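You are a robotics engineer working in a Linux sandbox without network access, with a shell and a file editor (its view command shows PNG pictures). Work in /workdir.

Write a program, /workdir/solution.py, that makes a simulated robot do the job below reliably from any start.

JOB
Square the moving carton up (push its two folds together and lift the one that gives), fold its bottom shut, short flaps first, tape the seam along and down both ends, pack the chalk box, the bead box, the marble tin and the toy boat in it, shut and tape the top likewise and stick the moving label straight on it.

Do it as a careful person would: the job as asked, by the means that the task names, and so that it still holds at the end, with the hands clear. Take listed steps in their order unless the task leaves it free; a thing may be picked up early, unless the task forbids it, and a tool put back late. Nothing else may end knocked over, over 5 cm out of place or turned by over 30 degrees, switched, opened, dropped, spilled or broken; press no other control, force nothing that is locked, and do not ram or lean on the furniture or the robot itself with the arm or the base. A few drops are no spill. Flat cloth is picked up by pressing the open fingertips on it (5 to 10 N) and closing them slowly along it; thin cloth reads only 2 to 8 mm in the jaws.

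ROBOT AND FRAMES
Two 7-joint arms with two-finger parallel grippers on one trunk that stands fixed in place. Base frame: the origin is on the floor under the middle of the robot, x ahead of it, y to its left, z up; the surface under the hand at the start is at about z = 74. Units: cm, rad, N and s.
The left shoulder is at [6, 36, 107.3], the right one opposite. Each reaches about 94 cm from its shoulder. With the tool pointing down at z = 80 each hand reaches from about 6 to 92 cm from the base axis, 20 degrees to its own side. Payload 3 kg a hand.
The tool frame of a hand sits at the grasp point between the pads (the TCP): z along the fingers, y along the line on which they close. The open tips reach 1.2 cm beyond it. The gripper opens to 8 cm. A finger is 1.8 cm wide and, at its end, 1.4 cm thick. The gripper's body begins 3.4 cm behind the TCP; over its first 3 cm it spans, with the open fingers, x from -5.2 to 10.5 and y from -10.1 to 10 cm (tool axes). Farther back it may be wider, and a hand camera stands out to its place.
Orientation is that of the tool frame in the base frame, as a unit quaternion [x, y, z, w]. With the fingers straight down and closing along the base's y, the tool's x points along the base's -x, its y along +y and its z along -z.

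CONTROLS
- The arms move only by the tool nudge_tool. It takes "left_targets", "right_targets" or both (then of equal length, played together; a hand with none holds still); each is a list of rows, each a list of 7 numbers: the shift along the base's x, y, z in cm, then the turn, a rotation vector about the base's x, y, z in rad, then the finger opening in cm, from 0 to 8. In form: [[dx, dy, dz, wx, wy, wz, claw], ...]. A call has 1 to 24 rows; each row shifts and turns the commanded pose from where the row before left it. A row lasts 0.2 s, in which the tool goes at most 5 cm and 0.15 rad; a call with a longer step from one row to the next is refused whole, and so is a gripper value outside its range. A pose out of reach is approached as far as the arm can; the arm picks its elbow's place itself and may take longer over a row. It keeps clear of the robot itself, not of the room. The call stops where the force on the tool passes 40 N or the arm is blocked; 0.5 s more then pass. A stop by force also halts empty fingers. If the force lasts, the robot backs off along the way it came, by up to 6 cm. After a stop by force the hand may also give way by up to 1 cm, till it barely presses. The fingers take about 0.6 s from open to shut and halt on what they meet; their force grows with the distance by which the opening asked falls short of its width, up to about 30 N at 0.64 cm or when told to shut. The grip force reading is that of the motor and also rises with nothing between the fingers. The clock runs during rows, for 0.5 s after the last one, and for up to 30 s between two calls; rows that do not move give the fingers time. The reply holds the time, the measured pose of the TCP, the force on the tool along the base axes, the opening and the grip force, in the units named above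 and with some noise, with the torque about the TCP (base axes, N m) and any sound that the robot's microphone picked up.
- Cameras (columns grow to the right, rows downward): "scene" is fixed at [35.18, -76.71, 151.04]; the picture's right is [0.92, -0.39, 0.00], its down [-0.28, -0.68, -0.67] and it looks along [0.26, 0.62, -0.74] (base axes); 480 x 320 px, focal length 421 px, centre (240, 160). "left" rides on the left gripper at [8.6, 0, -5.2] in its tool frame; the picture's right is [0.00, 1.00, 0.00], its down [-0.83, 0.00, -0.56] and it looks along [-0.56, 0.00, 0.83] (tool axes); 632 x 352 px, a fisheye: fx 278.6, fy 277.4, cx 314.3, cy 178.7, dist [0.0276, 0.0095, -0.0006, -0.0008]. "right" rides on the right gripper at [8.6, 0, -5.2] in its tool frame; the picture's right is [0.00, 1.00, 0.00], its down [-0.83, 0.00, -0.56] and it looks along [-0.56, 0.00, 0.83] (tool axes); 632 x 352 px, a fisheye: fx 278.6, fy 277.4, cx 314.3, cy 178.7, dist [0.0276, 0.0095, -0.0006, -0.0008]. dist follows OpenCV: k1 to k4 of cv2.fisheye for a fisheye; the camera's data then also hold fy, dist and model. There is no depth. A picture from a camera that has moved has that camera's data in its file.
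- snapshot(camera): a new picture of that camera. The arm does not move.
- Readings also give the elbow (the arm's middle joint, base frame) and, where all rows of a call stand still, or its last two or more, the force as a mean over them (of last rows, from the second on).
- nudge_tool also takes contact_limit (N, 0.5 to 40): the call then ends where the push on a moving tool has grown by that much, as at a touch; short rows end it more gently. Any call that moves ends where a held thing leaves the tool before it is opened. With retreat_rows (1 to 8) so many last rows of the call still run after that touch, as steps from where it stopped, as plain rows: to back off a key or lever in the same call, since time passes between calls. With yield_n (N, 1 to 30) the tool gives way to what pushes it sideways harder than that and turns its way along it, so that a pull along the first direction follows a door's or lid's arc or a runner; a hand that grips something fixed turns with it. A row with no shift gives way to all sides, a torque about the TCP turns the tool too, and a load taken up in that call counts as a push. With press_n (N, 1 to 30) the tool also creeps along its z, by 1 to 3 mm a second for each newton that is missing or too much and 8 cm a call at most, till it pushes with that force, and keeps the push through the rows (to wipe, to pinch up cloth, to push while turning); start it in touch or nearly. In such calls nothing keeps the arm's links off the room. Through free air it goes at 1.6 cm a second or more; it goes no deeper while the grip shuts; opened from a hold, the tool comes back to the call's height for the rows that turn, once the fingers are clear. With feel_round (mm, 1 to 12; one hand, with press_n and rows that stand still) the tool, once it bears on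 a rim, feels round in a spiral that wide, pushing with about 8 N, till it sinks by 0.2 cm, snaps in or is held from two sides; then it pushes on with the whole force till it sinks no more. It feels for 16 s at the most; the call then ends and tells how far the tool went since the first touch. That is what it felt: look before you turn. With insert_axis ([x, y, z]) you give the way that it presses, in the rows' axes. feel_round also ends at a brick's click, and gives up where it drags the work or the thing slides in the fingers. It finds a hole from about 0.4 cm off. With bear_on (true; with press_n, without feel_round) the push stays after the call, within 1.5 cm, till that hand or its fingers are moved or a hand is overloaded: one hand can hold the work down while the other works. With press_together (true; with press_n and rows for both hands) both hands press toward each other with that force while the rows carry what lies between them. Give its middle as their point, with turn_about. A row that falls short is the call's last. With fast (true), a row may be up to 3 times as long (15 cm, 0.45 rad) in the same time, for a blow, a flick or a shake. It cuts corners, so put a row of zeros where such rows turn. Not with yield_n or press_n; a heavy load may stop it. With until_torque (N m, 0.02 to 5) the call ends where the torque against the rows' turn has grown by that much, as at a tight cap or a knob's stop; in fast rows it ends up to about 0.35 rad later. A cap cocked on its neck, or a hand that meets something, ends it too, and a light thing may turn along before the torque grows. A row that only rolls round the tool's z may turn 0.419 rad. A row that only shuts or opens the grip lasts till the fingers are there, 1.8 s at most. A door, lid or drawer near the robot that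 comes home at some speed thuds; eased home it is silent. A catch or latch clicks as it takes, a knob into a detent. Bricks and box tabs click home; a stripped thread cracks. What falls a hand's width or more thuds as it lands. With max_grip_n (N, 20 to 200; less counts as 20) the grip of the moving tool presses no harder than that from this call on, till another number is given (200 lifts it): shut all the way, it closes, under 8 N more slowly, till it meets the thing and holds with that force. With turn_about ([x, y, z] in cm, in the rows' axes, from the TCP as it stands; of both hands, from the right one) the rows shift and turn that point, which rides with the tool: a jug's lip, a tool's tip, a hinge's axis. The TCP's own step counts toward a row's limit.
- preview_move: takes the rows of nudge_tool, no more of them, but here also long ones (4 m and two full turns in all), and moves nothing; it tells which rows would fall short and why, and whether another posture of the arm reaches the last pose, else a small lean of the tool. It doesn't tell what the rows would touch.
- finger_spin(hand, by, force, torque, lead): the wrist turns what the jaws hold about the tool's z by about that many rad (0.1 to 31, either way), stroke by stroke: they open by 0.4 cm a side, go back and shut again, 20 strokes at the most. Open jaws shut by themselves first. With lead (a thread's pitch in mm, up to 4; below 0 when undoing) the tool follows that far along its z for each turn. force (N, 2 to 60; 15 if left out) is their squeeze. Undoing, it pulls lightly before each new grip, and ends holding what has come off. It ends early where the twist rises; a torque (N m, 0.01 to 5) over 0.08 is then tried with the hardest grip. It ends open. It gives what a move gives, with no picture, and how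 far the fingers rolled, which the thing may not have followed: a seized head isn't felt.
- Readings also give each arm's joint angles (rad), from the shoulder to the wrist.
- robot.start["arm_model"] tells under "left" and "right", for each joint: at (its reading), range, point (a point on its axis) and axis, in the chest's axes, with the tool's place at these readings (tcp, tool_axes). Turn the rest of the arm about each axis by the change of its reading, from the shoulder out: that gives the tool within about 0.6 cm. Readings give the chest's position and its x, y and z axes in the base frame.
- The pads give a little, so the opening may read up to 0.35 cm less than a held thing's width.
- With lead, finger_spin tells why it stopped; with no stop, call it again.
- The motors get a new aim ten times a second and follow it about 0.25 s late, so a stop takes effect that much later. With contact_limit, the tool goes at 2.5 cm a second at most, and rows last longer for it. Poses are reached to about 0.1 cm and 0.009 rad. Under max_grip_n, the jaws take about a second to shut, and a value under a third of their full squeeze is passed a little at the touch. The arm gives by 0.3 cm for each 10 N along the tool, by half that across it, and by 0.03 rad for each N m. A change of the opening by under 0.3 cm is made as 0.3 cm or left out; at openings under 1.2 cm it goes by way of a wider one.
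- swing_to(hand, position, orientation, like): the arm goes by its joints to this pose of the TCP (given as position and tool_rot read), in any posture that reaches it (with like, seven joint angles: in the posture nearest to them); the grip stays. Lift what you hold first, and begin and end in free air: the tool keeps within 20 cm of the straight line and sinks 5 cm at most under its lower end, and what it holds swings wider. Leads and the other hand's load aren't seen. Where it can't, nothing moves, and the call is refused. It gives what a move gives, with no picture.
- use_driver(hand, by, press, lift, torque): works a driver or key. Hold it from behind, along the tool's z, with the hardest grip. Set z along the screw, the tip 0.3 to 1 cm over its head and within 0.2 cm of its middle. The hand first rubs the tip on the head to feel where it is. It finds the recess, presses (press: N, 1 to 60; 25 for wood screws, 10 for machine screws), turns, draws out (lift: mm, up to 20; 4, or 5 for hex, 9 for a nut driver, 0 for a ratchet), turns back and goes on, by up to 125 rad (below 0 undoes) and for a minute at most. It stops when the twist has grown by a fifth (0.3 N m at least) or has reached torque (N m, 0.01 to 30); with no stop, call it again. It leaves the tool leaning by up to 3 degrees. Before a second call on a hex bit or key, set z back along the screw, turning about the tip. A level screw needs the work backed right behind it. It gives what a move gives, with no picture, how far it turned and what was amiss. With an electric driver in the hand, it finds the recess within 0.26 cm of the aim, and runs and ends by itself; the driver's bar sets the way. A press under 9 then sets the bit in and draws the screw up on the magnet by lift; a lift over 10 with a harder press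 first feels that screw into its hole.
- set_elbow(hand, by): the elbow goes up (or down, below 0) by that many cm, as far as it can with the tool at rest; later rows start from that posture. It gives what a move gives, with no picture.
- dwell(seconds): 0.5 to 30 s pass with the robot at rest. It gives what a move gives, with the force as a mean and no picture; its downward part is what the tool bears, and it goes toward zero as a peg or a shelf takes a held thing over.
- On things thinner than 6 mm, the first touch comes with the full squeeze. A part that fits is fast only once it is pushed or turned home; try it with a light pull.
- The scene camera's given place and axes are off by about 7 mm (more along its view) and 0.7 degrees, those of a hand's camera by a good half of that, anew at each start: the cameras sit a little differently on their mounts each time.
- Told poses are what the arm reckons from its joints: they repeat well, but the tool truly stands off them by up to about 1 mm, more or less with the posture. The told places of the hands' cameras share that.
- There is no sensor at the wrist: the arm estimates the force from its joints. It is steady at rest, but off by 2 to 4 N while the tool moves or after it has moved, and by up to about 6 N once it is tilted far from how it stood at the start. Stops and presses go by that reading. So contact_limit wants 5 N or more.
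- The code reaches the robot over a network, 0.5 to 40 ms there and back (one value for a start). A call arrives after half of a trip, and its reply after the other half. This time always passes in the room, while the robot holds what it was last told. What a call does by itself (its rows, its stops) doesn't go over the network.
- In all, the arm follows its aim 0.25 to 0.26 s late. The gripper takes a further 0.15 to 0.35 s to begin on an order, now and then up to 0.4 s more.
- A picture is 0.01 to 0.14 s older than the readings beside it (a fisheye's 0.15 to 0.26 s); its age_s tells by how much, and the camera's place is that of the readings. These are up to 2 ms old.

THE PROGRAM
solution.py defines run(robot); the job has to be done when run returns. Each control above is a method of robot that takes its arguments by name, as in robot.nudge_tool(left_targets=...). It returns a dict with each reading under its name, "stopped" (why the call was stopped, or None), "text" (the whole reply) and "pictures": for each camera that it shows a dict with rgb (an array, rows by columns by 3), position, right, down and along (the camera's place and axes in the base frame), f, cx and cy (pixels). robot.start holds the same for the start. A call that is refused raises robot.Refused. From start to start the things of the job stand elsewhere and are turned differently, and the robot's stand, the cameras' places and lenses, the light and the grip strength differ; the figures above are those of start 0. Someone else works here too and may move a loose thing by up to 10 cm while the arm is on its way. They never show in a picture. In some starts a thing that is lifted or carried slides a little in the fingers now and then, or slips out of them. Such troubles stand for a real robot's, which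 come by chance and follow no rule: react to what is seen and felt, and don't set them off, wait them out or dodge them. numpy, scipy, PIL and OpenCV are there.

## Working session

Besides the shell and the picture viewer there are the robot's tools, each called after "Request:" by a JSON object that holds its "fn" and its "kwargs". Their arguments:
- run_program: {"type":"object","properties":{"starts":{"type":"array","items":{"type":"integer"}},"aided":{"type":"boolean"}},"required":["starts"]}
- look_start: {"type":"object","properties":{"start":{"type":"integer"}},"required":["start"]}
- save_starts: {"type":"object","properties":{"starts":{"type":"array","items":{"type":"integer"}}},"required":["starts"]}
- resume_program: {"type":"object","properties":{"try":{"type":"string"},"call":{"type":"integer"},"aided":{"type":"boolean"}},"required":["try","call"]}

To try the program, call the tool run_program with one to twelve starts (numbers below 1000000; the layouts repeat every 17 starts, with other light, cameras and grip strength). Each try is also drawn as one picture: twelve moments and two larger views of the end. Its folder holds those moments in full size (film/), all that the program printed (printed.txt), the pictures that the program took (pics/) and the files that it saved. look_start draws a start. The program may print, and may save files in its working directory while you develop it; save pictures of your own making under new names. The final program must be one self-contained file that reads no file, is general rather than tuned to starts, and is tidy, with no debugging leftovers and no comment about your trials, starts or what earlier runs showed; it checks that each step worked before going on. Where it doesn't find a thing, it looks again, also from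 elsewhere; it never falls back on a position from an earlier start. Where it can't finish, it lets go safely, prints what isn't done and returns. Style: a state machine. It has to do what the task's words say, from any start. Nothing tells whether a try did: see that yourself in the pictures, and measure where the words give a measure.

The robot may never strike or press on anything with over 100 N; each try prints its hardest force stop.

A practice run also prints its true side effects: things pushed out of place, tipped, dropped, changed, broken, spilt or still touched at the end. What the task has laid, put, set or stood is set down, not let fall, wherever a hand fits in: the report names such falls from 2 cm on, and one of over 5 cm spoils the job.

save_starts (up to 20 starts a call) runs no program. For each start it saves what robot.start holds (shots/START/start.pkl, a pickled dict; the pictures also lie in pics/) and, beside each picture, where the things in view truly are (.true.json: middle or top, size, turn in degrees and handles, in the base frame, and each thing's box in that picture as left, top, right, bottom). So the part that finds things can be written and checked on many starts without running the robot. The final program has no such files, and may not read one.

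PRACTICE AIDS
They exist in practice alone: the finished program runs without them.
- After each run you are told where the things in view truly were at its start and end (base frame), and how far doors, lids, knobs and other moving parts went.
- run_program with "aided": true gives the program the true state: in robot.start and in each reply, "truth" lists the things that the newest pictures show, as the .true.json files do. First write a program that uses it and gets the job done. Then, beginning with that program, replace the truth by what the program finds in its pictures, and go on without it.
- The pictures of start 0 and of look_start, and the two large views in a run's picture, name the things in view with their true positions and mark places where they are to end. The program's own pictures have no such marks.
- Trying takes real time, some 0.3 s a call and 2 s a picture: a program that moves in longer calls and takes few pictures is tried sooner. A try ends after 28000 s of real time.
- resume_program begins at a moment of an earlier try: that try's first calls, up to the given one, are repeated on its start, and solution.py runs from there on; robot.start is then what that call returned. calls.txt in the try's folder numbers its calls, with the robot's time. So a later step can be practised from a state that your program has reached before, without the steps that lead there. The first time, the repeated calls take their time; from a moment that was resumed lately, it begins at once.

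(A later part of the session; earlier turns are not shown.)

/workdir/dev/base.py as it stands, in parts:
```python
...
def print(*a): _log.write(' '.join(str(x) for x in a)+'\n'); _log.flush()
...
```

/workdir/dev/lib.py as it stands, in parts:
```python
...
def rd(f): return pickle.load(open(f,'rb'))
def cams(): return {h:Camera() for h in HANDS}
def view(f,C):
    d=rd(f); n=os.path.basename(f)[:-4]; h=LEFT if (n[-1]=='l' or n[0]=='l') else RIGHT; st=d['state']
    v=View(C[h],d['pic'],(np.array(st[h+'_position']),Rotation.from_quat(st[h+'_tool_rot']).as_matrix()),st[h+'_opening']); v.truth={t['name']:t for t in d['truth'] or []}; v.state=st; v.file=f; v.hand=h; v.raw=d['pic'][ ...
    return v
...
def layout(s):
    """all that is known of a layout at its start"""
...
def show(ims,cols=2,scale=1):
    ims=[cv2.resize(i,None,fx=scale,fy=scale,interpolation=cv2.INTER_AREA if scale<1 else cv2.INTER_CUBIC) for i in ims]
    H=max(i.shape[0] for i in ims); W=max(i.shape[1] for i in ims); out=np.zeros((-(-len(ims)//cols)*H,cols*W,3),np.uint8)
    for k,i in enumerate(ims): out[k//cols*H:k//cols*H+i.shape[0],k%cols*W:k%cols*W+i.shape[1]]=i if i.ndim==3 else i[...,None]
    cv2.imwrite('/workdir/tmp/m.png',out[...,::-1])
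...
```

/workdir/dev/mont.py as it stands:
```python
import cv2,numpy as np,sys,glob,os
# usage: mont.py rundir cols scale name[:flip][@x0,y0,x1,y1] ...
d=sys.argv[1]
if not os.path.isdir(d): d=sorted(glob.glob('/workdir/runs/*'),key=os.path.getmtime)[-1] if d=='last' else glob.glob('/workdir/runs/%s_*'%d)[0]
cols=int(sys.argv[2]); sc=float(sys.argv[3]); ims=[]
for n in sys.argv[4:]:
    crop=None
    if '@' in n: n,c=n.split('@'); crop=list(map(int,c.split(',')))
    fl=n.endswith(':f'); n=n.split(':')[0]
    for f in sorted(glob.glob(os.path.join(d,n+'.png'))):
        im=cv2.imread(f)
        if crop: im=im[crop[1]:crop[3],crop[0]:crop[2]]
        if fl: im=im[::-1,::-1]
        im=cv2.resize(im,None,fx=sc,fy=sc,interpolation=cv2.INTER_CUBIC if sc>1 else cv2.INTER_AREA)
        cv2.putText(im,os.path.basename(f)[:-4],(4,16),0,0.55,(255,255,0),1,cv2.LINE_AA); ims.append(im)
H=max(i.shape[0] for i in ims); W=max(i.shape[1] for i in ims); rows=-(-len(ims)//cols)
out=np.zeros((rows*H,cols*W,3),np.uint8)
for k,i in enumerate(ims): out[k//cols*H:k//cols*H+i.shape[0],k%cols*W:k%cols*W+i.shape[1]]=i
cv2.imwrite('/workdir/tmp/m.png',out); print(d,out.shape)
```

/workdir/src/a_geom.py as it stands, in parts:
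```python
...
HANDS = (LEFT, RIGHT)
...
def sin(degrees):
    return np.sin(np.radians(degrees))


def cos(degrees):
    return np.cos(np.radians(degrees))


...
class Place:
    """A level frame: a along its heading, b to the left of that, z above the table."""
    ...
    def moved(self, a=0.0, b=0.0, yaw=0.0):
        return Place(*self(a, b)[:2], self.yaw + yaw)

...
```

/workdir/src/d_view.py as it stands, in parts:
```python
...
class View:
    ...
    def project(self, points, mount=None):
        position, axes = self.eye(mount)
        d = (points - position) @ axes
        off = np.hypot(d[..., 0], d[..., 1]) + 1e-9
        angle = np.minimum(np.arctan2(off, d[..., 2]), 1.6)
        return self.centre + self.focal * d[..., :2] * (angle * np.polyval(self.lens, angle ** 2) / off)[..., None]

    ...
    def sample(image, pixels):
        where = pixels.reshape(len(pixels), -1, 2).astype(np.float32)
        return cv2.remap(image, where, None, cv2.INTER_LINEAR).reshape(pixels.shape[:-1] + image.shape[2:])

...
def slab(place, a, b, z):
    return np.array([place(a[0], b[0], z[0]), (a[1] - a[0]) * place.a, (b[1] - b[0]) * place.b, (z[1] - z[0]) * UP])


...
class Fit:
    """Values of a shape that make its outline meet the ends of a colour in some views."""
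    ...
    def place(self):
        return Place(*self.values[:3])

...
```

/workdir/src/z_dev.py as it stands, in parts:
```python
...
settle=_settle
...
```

View /workdir/runs/041_start5/film.png

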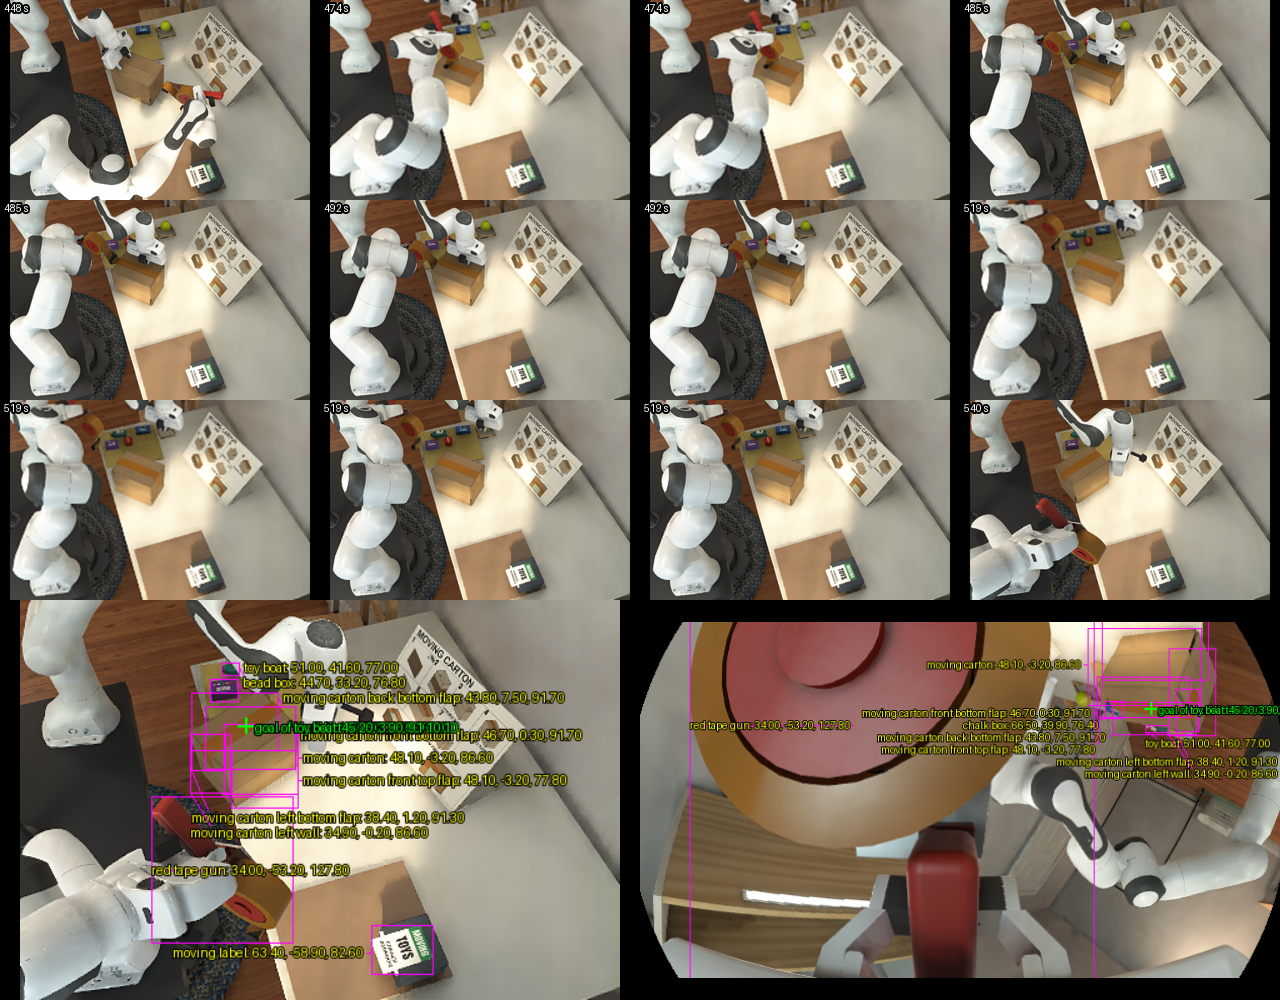

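```bash
cd /workdir; cat runs/041_start5/log.txt | cut -c1-230 | head -60; echo; grep -n "" runs/038_start5/log.txt | cut -c1-200 | sed -n '10,48p'
```

```text
# 1 (-12.1, -5.5, -65) F [-9.19 -0.85  0.3 ] tq -0.09 o2.20 [-1.1  1.4  1.3  1.9  0.3  0.4 -0.7]  
# 2 (-12.1, 0, -75) F [-5.94 -0.85  0.2 ] tq -0.40 o2.28 [-1.1  1.4  1.3  1.9  0.4  0.5 -0.6] roller a-12.6 b-0.2 z-1.2 ps-71.4 slip [-0.  -0.  -0.1] ['heard: rip']
# 4 (-12, 2, -75) F [0.99 0.14 1.3 ] tq -0.04 o2.24 [-1.1  1.4  1.3  1.9  0.4  0.5 -0.6]  
# 5 0.16666666666666666 F [-0.71 -0.85  0.2 ] tq 0.05 o2.20 [-1.1  1.4  1.4  2.  -0.   0.4 -0.4]  
# 6 0.3333333333333333 F [-0.14 -0.28  0.9 ] tq 0.11 o2.20 [-1.2  1.4  1.5  2.1 -0.4  0.3 -0.2]  
# 7 0.5 F [ 1.41 -0.42  1.4 ] tq 0.23 o2.20 [-1.2  1.3  1.5  2.1 -0.8  0.2  0. ]  
# 8 0.6666666666666666 F [ 0.35 -0.92  0.8 ] tq 0.39 o2.20 [-1.2  1.3  1.5  2.2 -1.2  0.2  0.3]  
# 9 0.8333333333333333 F [1.34 0.21 1.9 ] tq 0.49 o2.20 [-1.2  1.2  1.6  2.2 -1.6  0.3  0.6]  
# 10 1.0 F [ 0.42 -0.   -0.7 ] tq 0.60 o2.20 [-1.2  1.1  1.7  2.2 -1.9  0.4  0.8]  
# 11 (-11, 0.75, 5) F [-2.83 -0.14  7.5 ] tq 0.06 o2.20 [-1.2  1.1  1.7  2.2 -2.   0.4  0.8]  ['heard: rip']
# 12 (-1, 0.75, 10) F [ 0.49 -0.49  9.4 ] tq 0.43 o2.20 [-1.1  1.1  1.8  2.4 -2.2  0.6  1.1]  ['heard: rip, rip']
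#13 L[60.5 21.5 99.6] e[-0.1 0.1 -0.5] F[-1.1 1.9 0.8] o0.0 q[-1.0 0.9 1.5 2.0 -1.0 1.3 -1.5]
# 14 (5, 0.75, 15) F [-1.34 -1.91 10.1 ] tq 0.27 o2.20 [-1.   1.   1.9  2.4 -2.2  0.8  1.2]  ['heard: rip']
# 15 (11, 0.75, 22) F [-0.14 -2.4   7.2 ] tq 0.24 o2.20 [-0.8  0.9  1.9  2.4 -2.1  1.   1.3]  ['heard: rip, rip']
# 16 (13.4, 0, 85) F [ 3.32  0.49 -0.5 ] tq 0.77 o2.20 [ 0.5  0.7  1.   2.2 -2.2  1.7  0.9]  
#17 L[57.6 0.2 93.2] e[-0.1 -0.0 -0.5] F[1.5 3.2 2.7] o0.0 q[-0.4 1.0 1.3 1.8 -1.0 1.2 -1.1]
#18 L[57.6 0.3 93.1] e[-0.1 0.1 0.5] F[-2.6 7.8 24.7] o0.0 q[-0.4 1.0 1.3 1.8 -1.0 1.2 -1.2]
   A bbf=90.3 bw=90.2 fbf=90.3 ftf=1.0 lbf=90.0 lw=89.8 rbf=90.0 rw=89.8 ([46.9, -6.7, 86.6], -45.0, 90)
# 20 (12.4, -0.3, 85) F [ 2.69 -1.27 -0.9 ] tq 0.69 o2.20 [ 0.5  0.7  1.   2.2 -2.3  1.7  0.9]  
# 21 (12.0, -0.3, 85) F [ 3.75 -0.07  0.3 ] tq 0.69 o2.20 [ 0.5  0.7  1.   2.3 -2.3  1.7  0.9] roller a12.2 b-0.2 z-0.1 ps-274.6 slip [-0.2 -0.  -0. ] ['heard: rip']
# 23 (12.0, -3, 85) F [5.73 0.78 0.4 ] tq 0.87 o2.20 [ 0.5  0.7  1.   2.2 -2.3  1.7  1. ]  ['heard: rip']
# 24 (12.0, -5.5, 85) F [ 5.16 -1.48  0.4 ] tq 0.83 o2.20 [ 0.6  0.8  0.9  2.2 -2.3  1.8  1. ] roller a12.2 b-0.2 z-5.3 ps-274.6 slip [-0.1 -0.  -0. ] ['heard: rip']
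# 27 (12.4, -5.5, 70) F [ 1.34 -0.07 -0.1 ] tq 0.65 o2.20 [ 0.3  0.6  1.1  2.3 -2.2  1.6  1.1]  
# 28 (12.4, -5.5, 60) F [ 1.7  -1.41 -1.  ] tq 0.71 o2.20 [ 0.1  0.6  1.3  2.3 -2.2  1.4  1.2]  
# 29 (12.4, -5.5, 50) F [ 1.41 -0.    0.4 ] tq 0.74 o2.20 [-0.1  0.5  1.4  2.4 -2.2  1.3  1.3]  
# 30 (12.4, -5.5, 40) F [0.78 0.64 0.  ] tq 0.65 o2.20 [-0.4  0.5  1.6  2.4 -2.2  1.1  1.4]  
# 31 (12.4, -5.5, 30) F [6.15 0.92 2.8 ] tq 0.86 o2.20 [-0.6  0.6  1.7  2.4 -2.2  1.   1.5]  ['heard: snap']
# 32 (13, -5.5, 30) F [1.34 1.63 0.9 ] tq 0.76 o2.20 [-0.6  0.6  1.7  2.4 -2.2  1.   1.5]  
# 33 (14, -5.5, 30) F [ 1.41 -0.57  0.4 ] tq 0.71 o2.20 [-0.5  0.6  1.7  2.4 -2.2  1.   1.5]  
# 34 (16, -5.5, 30) F [-0.07  0.78  0.9 ] tq 0.89 o2.20 [-0.4  0.6  1.7  2.4 -2.2  1.   1.5]  
# 35 (18, -5.5, 30) F [0.64 0.64 0.7 ] tq 0.71 o2.20 [-0.4  0.6  1.6  2.4 -2.1  1.1  1.5]  
# 36 (20, -5.5, 30) F [ 2.19  0.92 -1.3 ] tq 0.63 o2.20 [-0.3  0.6  1.6  2.4 -2.1  1.1  1.5]  
# 37 (23, -5.5, 30) F [ 1.98 -0.57  0.9 ] tq 0.74 o2.20 [-0.2  0.6  1.6  2.3 -2.1  1.1  1.5]  
#38 L[71.1 13.7 99.5] e[-0.1 0.0 -0.5] F[0.5 0.7 0.5] o0.0 q[-0.6 1.0 1.3 1.5 -1.0 1.4 -1.5]
# 39 (23, 6, 30) F [1.27 0.85 0.9 ] tq 0.81 o2.20 [-0.4  0.6  1.9  2.2 -1.9  1.2  1.3]  
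#41 R[31.3 -10.2 131.3] e[0.2 -0.0 0.1] F[0.6 2.9 -2.7] o2.2 q[-1.2 1.4 2.7 2.7 -1.6 1.4 0.6]
#42 L[71.1 13.8 114.6] e[-0.1 0.1 -0.4] F[1.0 1.8 -1.1] o0.0 q[-0.5 0.9 1.4 1.2 -0.9 1.7 -1.6]
#43 L[41.0 15.9 96.3] e[0.0 0.0 0.0] F[1.3 2.7 2.0] o0.0 q[2.1 0.7 -1.9 2.8 1.7 1.6 -0.4]
#45 R[31.2 -30.3 131.4] e[0.1 -0.1 0.2] F[0.8 2.9 -2.8] o2.2 q[-2.4 1.7 2.8 2.9 -0.6 0.8 -0.4]
#46 L[41.0 15.9 111.3] e[0.0 -0.0 0.0] F[0.5 1.3 -0.8] o0.0 q[2.3 0.9 -2.3 2.7 1.5 1.8 -0.1]
#47 L[62.3 -10.3 100.8] e[0.0 0.0 0.0] F[0.6 3.5 1.5] o0.0 q[0.1 0.8 0.8 1.3 -0.6 1.3 -2.7]
#49 R[31.3 -50.3 131.2] e[0.2 -0.1 0.0] F[2.4 2.4 -3.3] o2.2 q[-2.7 1.7 2.4 2.7 -0.3 1.0 -1.1]

10:#10 L[61.0 24.1 110.1] e[0.0 0.0 0.0] F[1.0 -0.4 1.8] o0.0 q[2.4 -0.0 -2.2 2.0 -0.0 1.1 -1.6]
11:#11 L[61.0 24.1 110.1] e[0.0 0.0 0.0] F[1.1 -0.4 2.0] o0.0 q[2.4 -0.0 -2.2 2.0 -0.0 1.1 -1.6]
12:#12 L[61.0 24.1 110.1] e[0.0 0.0 0.0] F[1.2 -0.5 2.0] o0.0 q[2.4 -0.0 -2.2 2.0 -0.0 1.1 -1.6]
13:#13 L[61.0 24.1 110.1] e[0.0 0.0 0.0] F[1.1 -0.6 2.0] o0.0 q[2.4 -0.0 -2.2 2.0 -0.0 1.1 -1.6]
14:#14 L[58.3 24.6 94.9] e[0.0 0.0 0.0] F[2.1 0.5 0.8] o0.0 q[-1.0 0.6 1.3 2.1 -0.6 1.1 -1.6]
15:   plan right 0.34 [-2.15  1.    2.05  2.57 -1.14  0.94 -2.54] [-1.62  1.06  1.09  2.48 -2.14  0.62 -1.98]
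16:   route right bad 0.0 21 [-1.58  0.75  1.75  2.31 -0.87  0.97 -1.17]
17:#15 R[58.2 -28.2 97.7] e[0.0 0.0 0.0] F[-0.1 2.3 1.8] o0.0 q[-1.3 0.7 1.5 2.2 -0.7 1.0 -0.5]
18:#16 R[57.7 -32.1 102.2] e[0.0 0.0 0.0] F[-0.1 2.1 1.4] o0.0 q[-1.6 0.8 1.7 2.3 -0.9 1.0 -1.2]
19:#17 R[55.1 -38.3 104.6] e[0.0 0.0 0.0] F[-0.2 2.1 0.2] o0.0 q[-1.9 0.9 1.9 2.4 -1.0 1.0 -1.8]
20:#18 R[51.5 -44.1 108.0] e[0.0 0.0 0.0] F[-0.1 2.9 0.8] o0.0 q[-2.1 1.0 2.0 2.6 -1.2 1.0 -2.5]
21:#19 R[48.1 -44.0 85.1] e[0.1 -0.0 -0.1] F[1.3 2.0 0.4] o6.0 q[-1.9 0.9 1.3 2.7 -1.9 0.6 -2.1]
22:#20 R[51.6 -44.1 78.0] e[0.1 -0.0 -0.0] F[-0.2 0.8 1.5] o6.0 q[-1.7 1.1 1.1 2.5 -2.1 0.7 -2.0]
23:#21 R[51.6 -44.1 78.0] e[0.1 -0.0 -0.0] F[-0.9 0.8 1.5] o2.2 q[-1.7 1.1 1.1 2.5 -2.1 0.7 -2.0]
24:   T red tape gun {'centre': [56.6, -42.5, 78.0], 'size': [30.7, 12.5, 5.8], 'yaw': -1.0, 'tilt': 0, 'foot_top_z': [75.1, 80.9], 'handles': [[47.2, -44.0, 78.0]]}
25:#23 R[51.6 -44.1 103.0] e[0.0 -0.0 0.0] F[2.1 2.6 -2.7] o2.2 q[-2.1 1.0 1.9 2.6 -1.3 0.8 -2.5]
26:   T red tape gun {'centre': [56.6, -42.5, 103.0], 'size': [30.7, 12.5, 5.8], 'yaw': -1.0, 'tilt': 0, 'foot_top_z': [100.0, 106.0], 'handles': [[47.2, -44.0, 103.1]]}
27:   plan left 0.49 [-1.32  0.6   2.    2.44 -0.83  0.66  0.44] [-1.1   0.33  1.65  2.53 -0.8   0.29  0.44]
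28:   route left bad 0.0 2 [-1.16  0.59  1.65  2.26 -0.71  0.89 -0.57]
29:#25 L[57.1 19.2 97.9] e[0.0 0.0 0.0] F[1.0 3.6 0.6] o0.0 q[-1.1 0.6 1.5 2.2 -0.6 1.0 -1.1]
30:#26 L[54.9 14.2 101.2] e[0.0 0.0 0.0] F[0.5 2.6 0.5] o0.0 q[-1.2 0.6 1.6 2.3 -0.7 0.9 -0.6]
31:#27 L[51.4 8.8 104.4] e[0.0 0.0 0.0] F[1.9 3.3 0.3] o0.0 q[-1.2 0.6 1.8 2.4 -0.8 0.8 -0.1]
32:#28 L[46.9 4.1 107.5] e[0.0 0.0 0.0] F[2.0 4.3 2.0] o0.0 q[-1.3 0.6 2.0 2.4 -0.8 0.7 0.5]
33:#29 L[46.9 4.0 99.5] e[-0.0 -0.0 -0.0] F[1.1 2.4 2.7] o7.0 q[-1.2 0.5 1.7 2.5 -0.9 0.4 0.5]
34:#30 L[47.0 4.0 94.8] e[0.0 -0.1 0.3] F[3.0 0.6 8.8] o7.0 q[-0.9 0.3 1.4 2.5 -1.0 0.2 0.6]
35:#31 L[47.0 3.9 93.3] e[0.0 -0.1 0.5] F[2.4 1.7 19.5] o6.8 q[-0.8 0.3 1.3 2.5 -1.0 0.2 0.6]
36:   route right bad 0.0 78 [-1.61  1.14  1.85  2.25 -0.28  0.58 -1.43]
37:#32 R[57.2 -35.3 111.2] e[0.0 0.0 0.0] F[0.6 1.5 -3.2] o2.2 q[-1.9 1.1 1.9 2.4 -0.8 0.7 -1.9]
38:#33 R[62.6 -29.0 120.0] e[0.0 0.0 0.0] F[0.4 1.0 -3.0] o2.2 q[-1.6 1.2 1.9 2.2 -0.3 0.6 -1.4]
39:#34 R[76.8 -25.9 103.6] e[0.0 0.0 0.0] F[-0.9 -0.9 -1.6] o2.2 q[-1.1 1.2 1.4 1.8 0.3 0.5 -0.6]
40:#35 R[76.9 -25.9 91.6] e[0.0 0.0 0.0] F[1.1 0.3 -1.7] o2.2 q[-1.0 1.4 1.3 1.8 0.3 0.5 -0.7]
41:   A bbf=90.3 btf=1.7 bw=90.2 fbf=90.3 ftf=1.0 rbf=90.0 rw=89.8 ([46.7, -6.5, 86.6], -45.0, 90)
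42:   T red tape gun {'centre': [74.2, -23.2, 87.9], 'size': [30.7, 12.5, 5.8], 'yaw': 136.0, 'tilt': 90, 'foot_top_z': [75.7, 100.1], 'handles': [[79.7, -28.6, 93.4]]}
43:# 38 1 a-12.7 z-5.5 ps-65 deep 0.00 f -1.0 FAB [ 0.99  1.27 -0.3 ] tq -0.82 dt 1.1 
44:# 39 1 a-12.7 z-5.5 ps-65 deep 0.25 f 0.6 FAB [-0.64  0.07 -0.5 ] tq -0.76 dt 0.8 
45:# 40 1 a-12.7 z-5.5 ps-65 deep 0.50 f 3.3 FAB [-3.25 -0.28 -2.  ] tq -0.81 dt 0.7 
46:# 41 1 a-12.7 z-5.5 ps-65 deep 0.67 f 6.4 FAB [-6.36 -0.28 -0.8 ] tq -0.82 dt 0.7 
47:# 42 2 a-12.7 z-3.6 ps-65 deep 0.75 f 4.3 FAB [-4.31 -1.63 -1.7 ] tq -1.03 dt 0.8 ['heard: rip']
48:# 43 2 a-12.7 z-3.6 ps-65 deep 0.89 f 7.1 FAB [-7.14 -1.91 -0.4 ] tq -1.03 dt 0.8 
```

```bash
cd /workdir; python3 dev/mont.py runs/038_start5 2 1 g0 g1 r0 ../041_start5/l0
```

```text
runs/038_start5 (704, 1264, 3)
```

View /workdir/tmp/m.png

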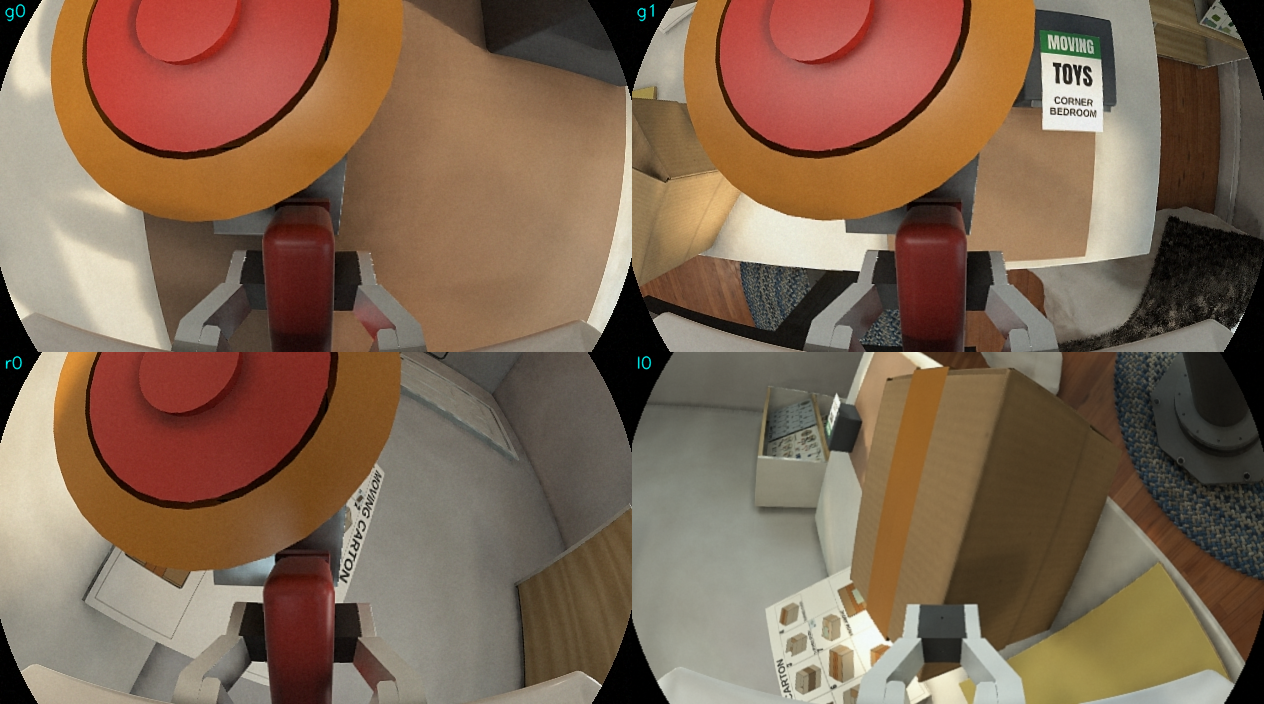

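```bash
cd /workdir; for f in r4 r5 r6; do echo "## $f"; cut -c1-240 dev/$f.py; done
```

```text
## r4
from tools import *
from scipy.spatial import cKDTree
from scipy.sparse import coo_matrix
from scipy.sparse.csgraph import connected_components, dijkstra
def stroke(O,A,p1,p2,pitch=21,flip=False,d=5.5):
    g=lambda a,z,ps:gun(O+a*A+z*UP,A,UP,-ps,pitch=pitch,flip=flip)
    w=[(-12.65,-d,p1),(-12.65,0,p1)]+[(-11.35-1.3*np.cos(t),1.3*np.sin(t),p1+(-5-p1)*t/(np.pi/2)) for t in np.linspace(0,np.pi/2,7)[1:]]
    w+=[(a,1.3,10+a*15/11.35) for a in np.linspace(-11.35,11.35,6)[1:]]+[(11.35+1.3*np.sin(t),1.3*np.cos(t),25+(p2-25)*t/(np.pi/2)) for t in np.linspace(0,np.pi/2,7)[1:]]+[(12.65,-d,p2)]
    return [g(*x) for x in w]
def score(Q):
    x,X,E,W,_=fk(Q); ob=V(6,36)
    c=np.minimum(np.linalg.norm(W[:,:2]-ob,axis=1),np.linalg.norm(E[:,:2]-ob,axis=1))
    return np.minimum.reduce([margin(Q),(E[:,2]-86)/20,(W[:,2]-82)/20,(c-18)/20])
def widest(h,poses,n=200,link=.3,path=False):
    P=dense(poses,2.5,.1); Qs=[all_ik(h,p,Rm,n) for p,Rm in P]
    if min(len(q) for q in Qs)==0: return -9,None
    idx=np.concatenate([np.full(len(q),i) for i,q in enumerate(Qs)]); Q=np.concatenate(Qs); s=score(Q)
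    pr=cKDTree(np.c_[Q,idx*link*.6]).query_pairs(link*1.2,output_type='ndarray')
    pr=pr[np.abs(idx[pr[:,0]]-idx[pr[:,1]])<=1]; w=np.minimum(s[pr[:,0]],s[pr[:,1]]); best=-1
    for th in (0,.05,.1,.15,.2,.25,.3,.4):
        k=pr[w>th]; _,lab=connected_components(coo_matrix((np.ones(len(k)),k.T),(len(Q),)*2),directed=False)
        if not np.intersect1d(lab[idx==0],lab[idx==len(P)-1]).size: break
        best=th
    if path and best>=0:
        k=pr[w>best]; G=coo_matrix((np.linalg.norm(Q[k[:,0]]-Q[k[:,1]],axis=1)+1e-3,k.T),(len(Q),)*2)
        d,pre,_=dijkstra(G,False,np.flatnonzero(idx==0),return_predecessors=True,min_only=True)
        e=np.flatnonzero(idx==len(P)-1); j=e[np.argmin(d[e])]; out=[]
        while j>=0: out.append(np.r_[idx[j],Q[j]]); j=pre[j]
        return best,np.array(out[::-1])
    return best,None
AZ=lambda az:V(np.cos(np.radians(az)),np.sin(np.radians(az)),0)
if __name__=='__main__':
  for flip in (False,True):
   for az in (90,105,120,135,150):
    print('flip',flip,'az',az,end=': ')
    for x,y in ((52,-8),(52,2),(60,-8),(60,2),(68,-8),(68,2),(76,0)):
        print((x,y),*['%5.2f'%widest(R,stroke(V(x,y,T),AZ(az),-65,85,flip=flip))[0] for T in (92,85)],end=' ',flush=True)
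    print()
## r5
from r4 import *
def best(h,poses,n=120):
    Q=all_ik(h,*poses[0][:2],n)
    if not len(Q): return -9,None
    T,miss=follow(h,Q,poses); m=np.array([score(t) for t in T]).min(0)-20*miss; i=np.argmax(m); return m[i],T[:,i],(m>m[i]-.1).sum()
if __name__=='__main__':
  for az in (110,120,128,135):
    print('az',az,end=': ')
    for x,y in ((52,-8),(52,2),(60,-8),(60,2),(68,-8),(68,2),(76,0)):
        print((x,y),*['%5.2f'%max(-1,best(R,stroke(V(x,y,T),AZ(az),-65,85,flip=True))[0]) for T in (92,85)],end=' ',flush=True)
    print()
  for T in (92,85):
    m,Q,n=best(R,stroke(V(56,-1,T),AZ(128),-65,85,flip=True)); _,_,E,W,_=fk(Q); print(m,n); print(np.c_[Q,E,W][::5])
## r6
from r5 import *
for x,y,T in ((54,0,92),(54,0,85),(68,0,85)):
    m,Q=widest(R,stroke(V(x,y,T),AZ(130),-65,85,flip=True),path=True); _,_,E,W,_=fk(Q[:,1:]); print(m); print(np.c_[Q,E,W][::3])
```

```bash
cd /workdir; cat >> dev/lib.py <<'E'
def runviews(d,pat='*'):
    """views of a run with the cameras as calibrated there"""
    d=glob.glob('/workdir/runs/%s*'%d)[0]; ck=rd(sorted(glob.glob(d+'/ck_*.pkl'))[-1]); C=cams()
    for h in HANDS: C[h].__dict__.update(ck['cams'][h])
    return [view(f,C) for f in sorted(glob.glob(d+'/[0-9]*_%s.pkl'%pat))]
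def ortho(v,P,z,ar,br,res=20):
    A,B=np.meshgrid(np.arange(ar[0],ar[1],1/res),np.arange(br[1],br[0],-1/res))
    im=v.sample(v.raw,v.project(P(0,0,z)+A[...,None]*P.a+B[...,None]*P.b)).copy(); ov=im.copy()
    for a in range(int(np.ceil(ar[0])),int(ar[1])+1):
        x=int((a-ar[0])*res); cv2.line(ov,(x,0),(x,9999),(0,255,255),1)
        if a%2==0: cv2.putText(im,str(a),(x+1,10),0,.35,(0,0,255),1); cv2.putText(ov,str(a),(x+1,10),0,.35,(0,0,255),1)
    for b in range(int(np.ceil(br[0])),int(br[1])+1):
        y=int((br[1]-b)*res); cv2.line(ov,(0,y),(9999,y),(0,255,255),1)
        if b%2==0: cv2.putText(im,str(b),(1,y-1),0,.35,(0,0,255),1); cv2.putText(ov,str(b),(1,y-1),0,.35,(0,0,255),1)
    return cv2.addWeighted(im,.8,ov,.2,0)
E
cat > tmp/t.py <<'E'
exec(open('/workdir/dev/lib.py').read())
def disc(place,r,z,n=6):
    l,w=r*cos(90/n)*1.012,r*sin(90/n)*1.012
    return [slab(place.moved(yaw=180*i/n),(-l,l),(-w,w),z) for i in range(n)]
fits=[]
for s in (0,7,8,9):
    V=runviews('044_start%d'%s,'[sp][ul]*'); t=layout(s)['red tape gun']; P=Place(*t['centre'][:2],t['yaw'])
    def shape(hx,hy,r,z,x0,x1,y0,y1,z0,z1,P=P):
        return np.array(disc(P.moved(hx,hy),r,(z-.3,z))+[slab(P,(x0,x1),(y0,y1),(z0,z1))])
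    f=Fit(shape,'red',V,(2.5,.8,3.8,6.5,-15.3,-3,-2.9,-.5,2.4,5.6),[3]*10,.6); settle([f],(8,4,4,4)); print(np.round(f.values,2).tolist(),f.agreement); fits.append((f,V,P))
ims=[]
for f,V,P in fits[:2]:
    ims+=[ortho(V[5],P,5.6,(-17,17),(-8,8),18),ortho(V[1],P,5.6,(-17,17),(-8,8),18)]
show(ims,2)
E
python3 tmp/t.py
```

```text
[3.55, 1.06, 3.7, 6.67, -15.34, -2.36, -2.7, -0.74, 2.17, 5.22] 0.944954128440367
[3.55, 0.84, 3.79, 6.35, -15.38, -2.42, -2.67, -0.85, 2.07, 5.28] 0.9383429672447013
[3.33, 1.09, 3.69, 6.59, -15.3, -2.39, -2.67, -0.9, 2.2, 5.19] 0.9430255402750491
[3.26, 1.11, 3.69, 6.67, -15.29, -2.55, -2.52, -0.61, 2.26, 5.1] 0.9099307159353349
```

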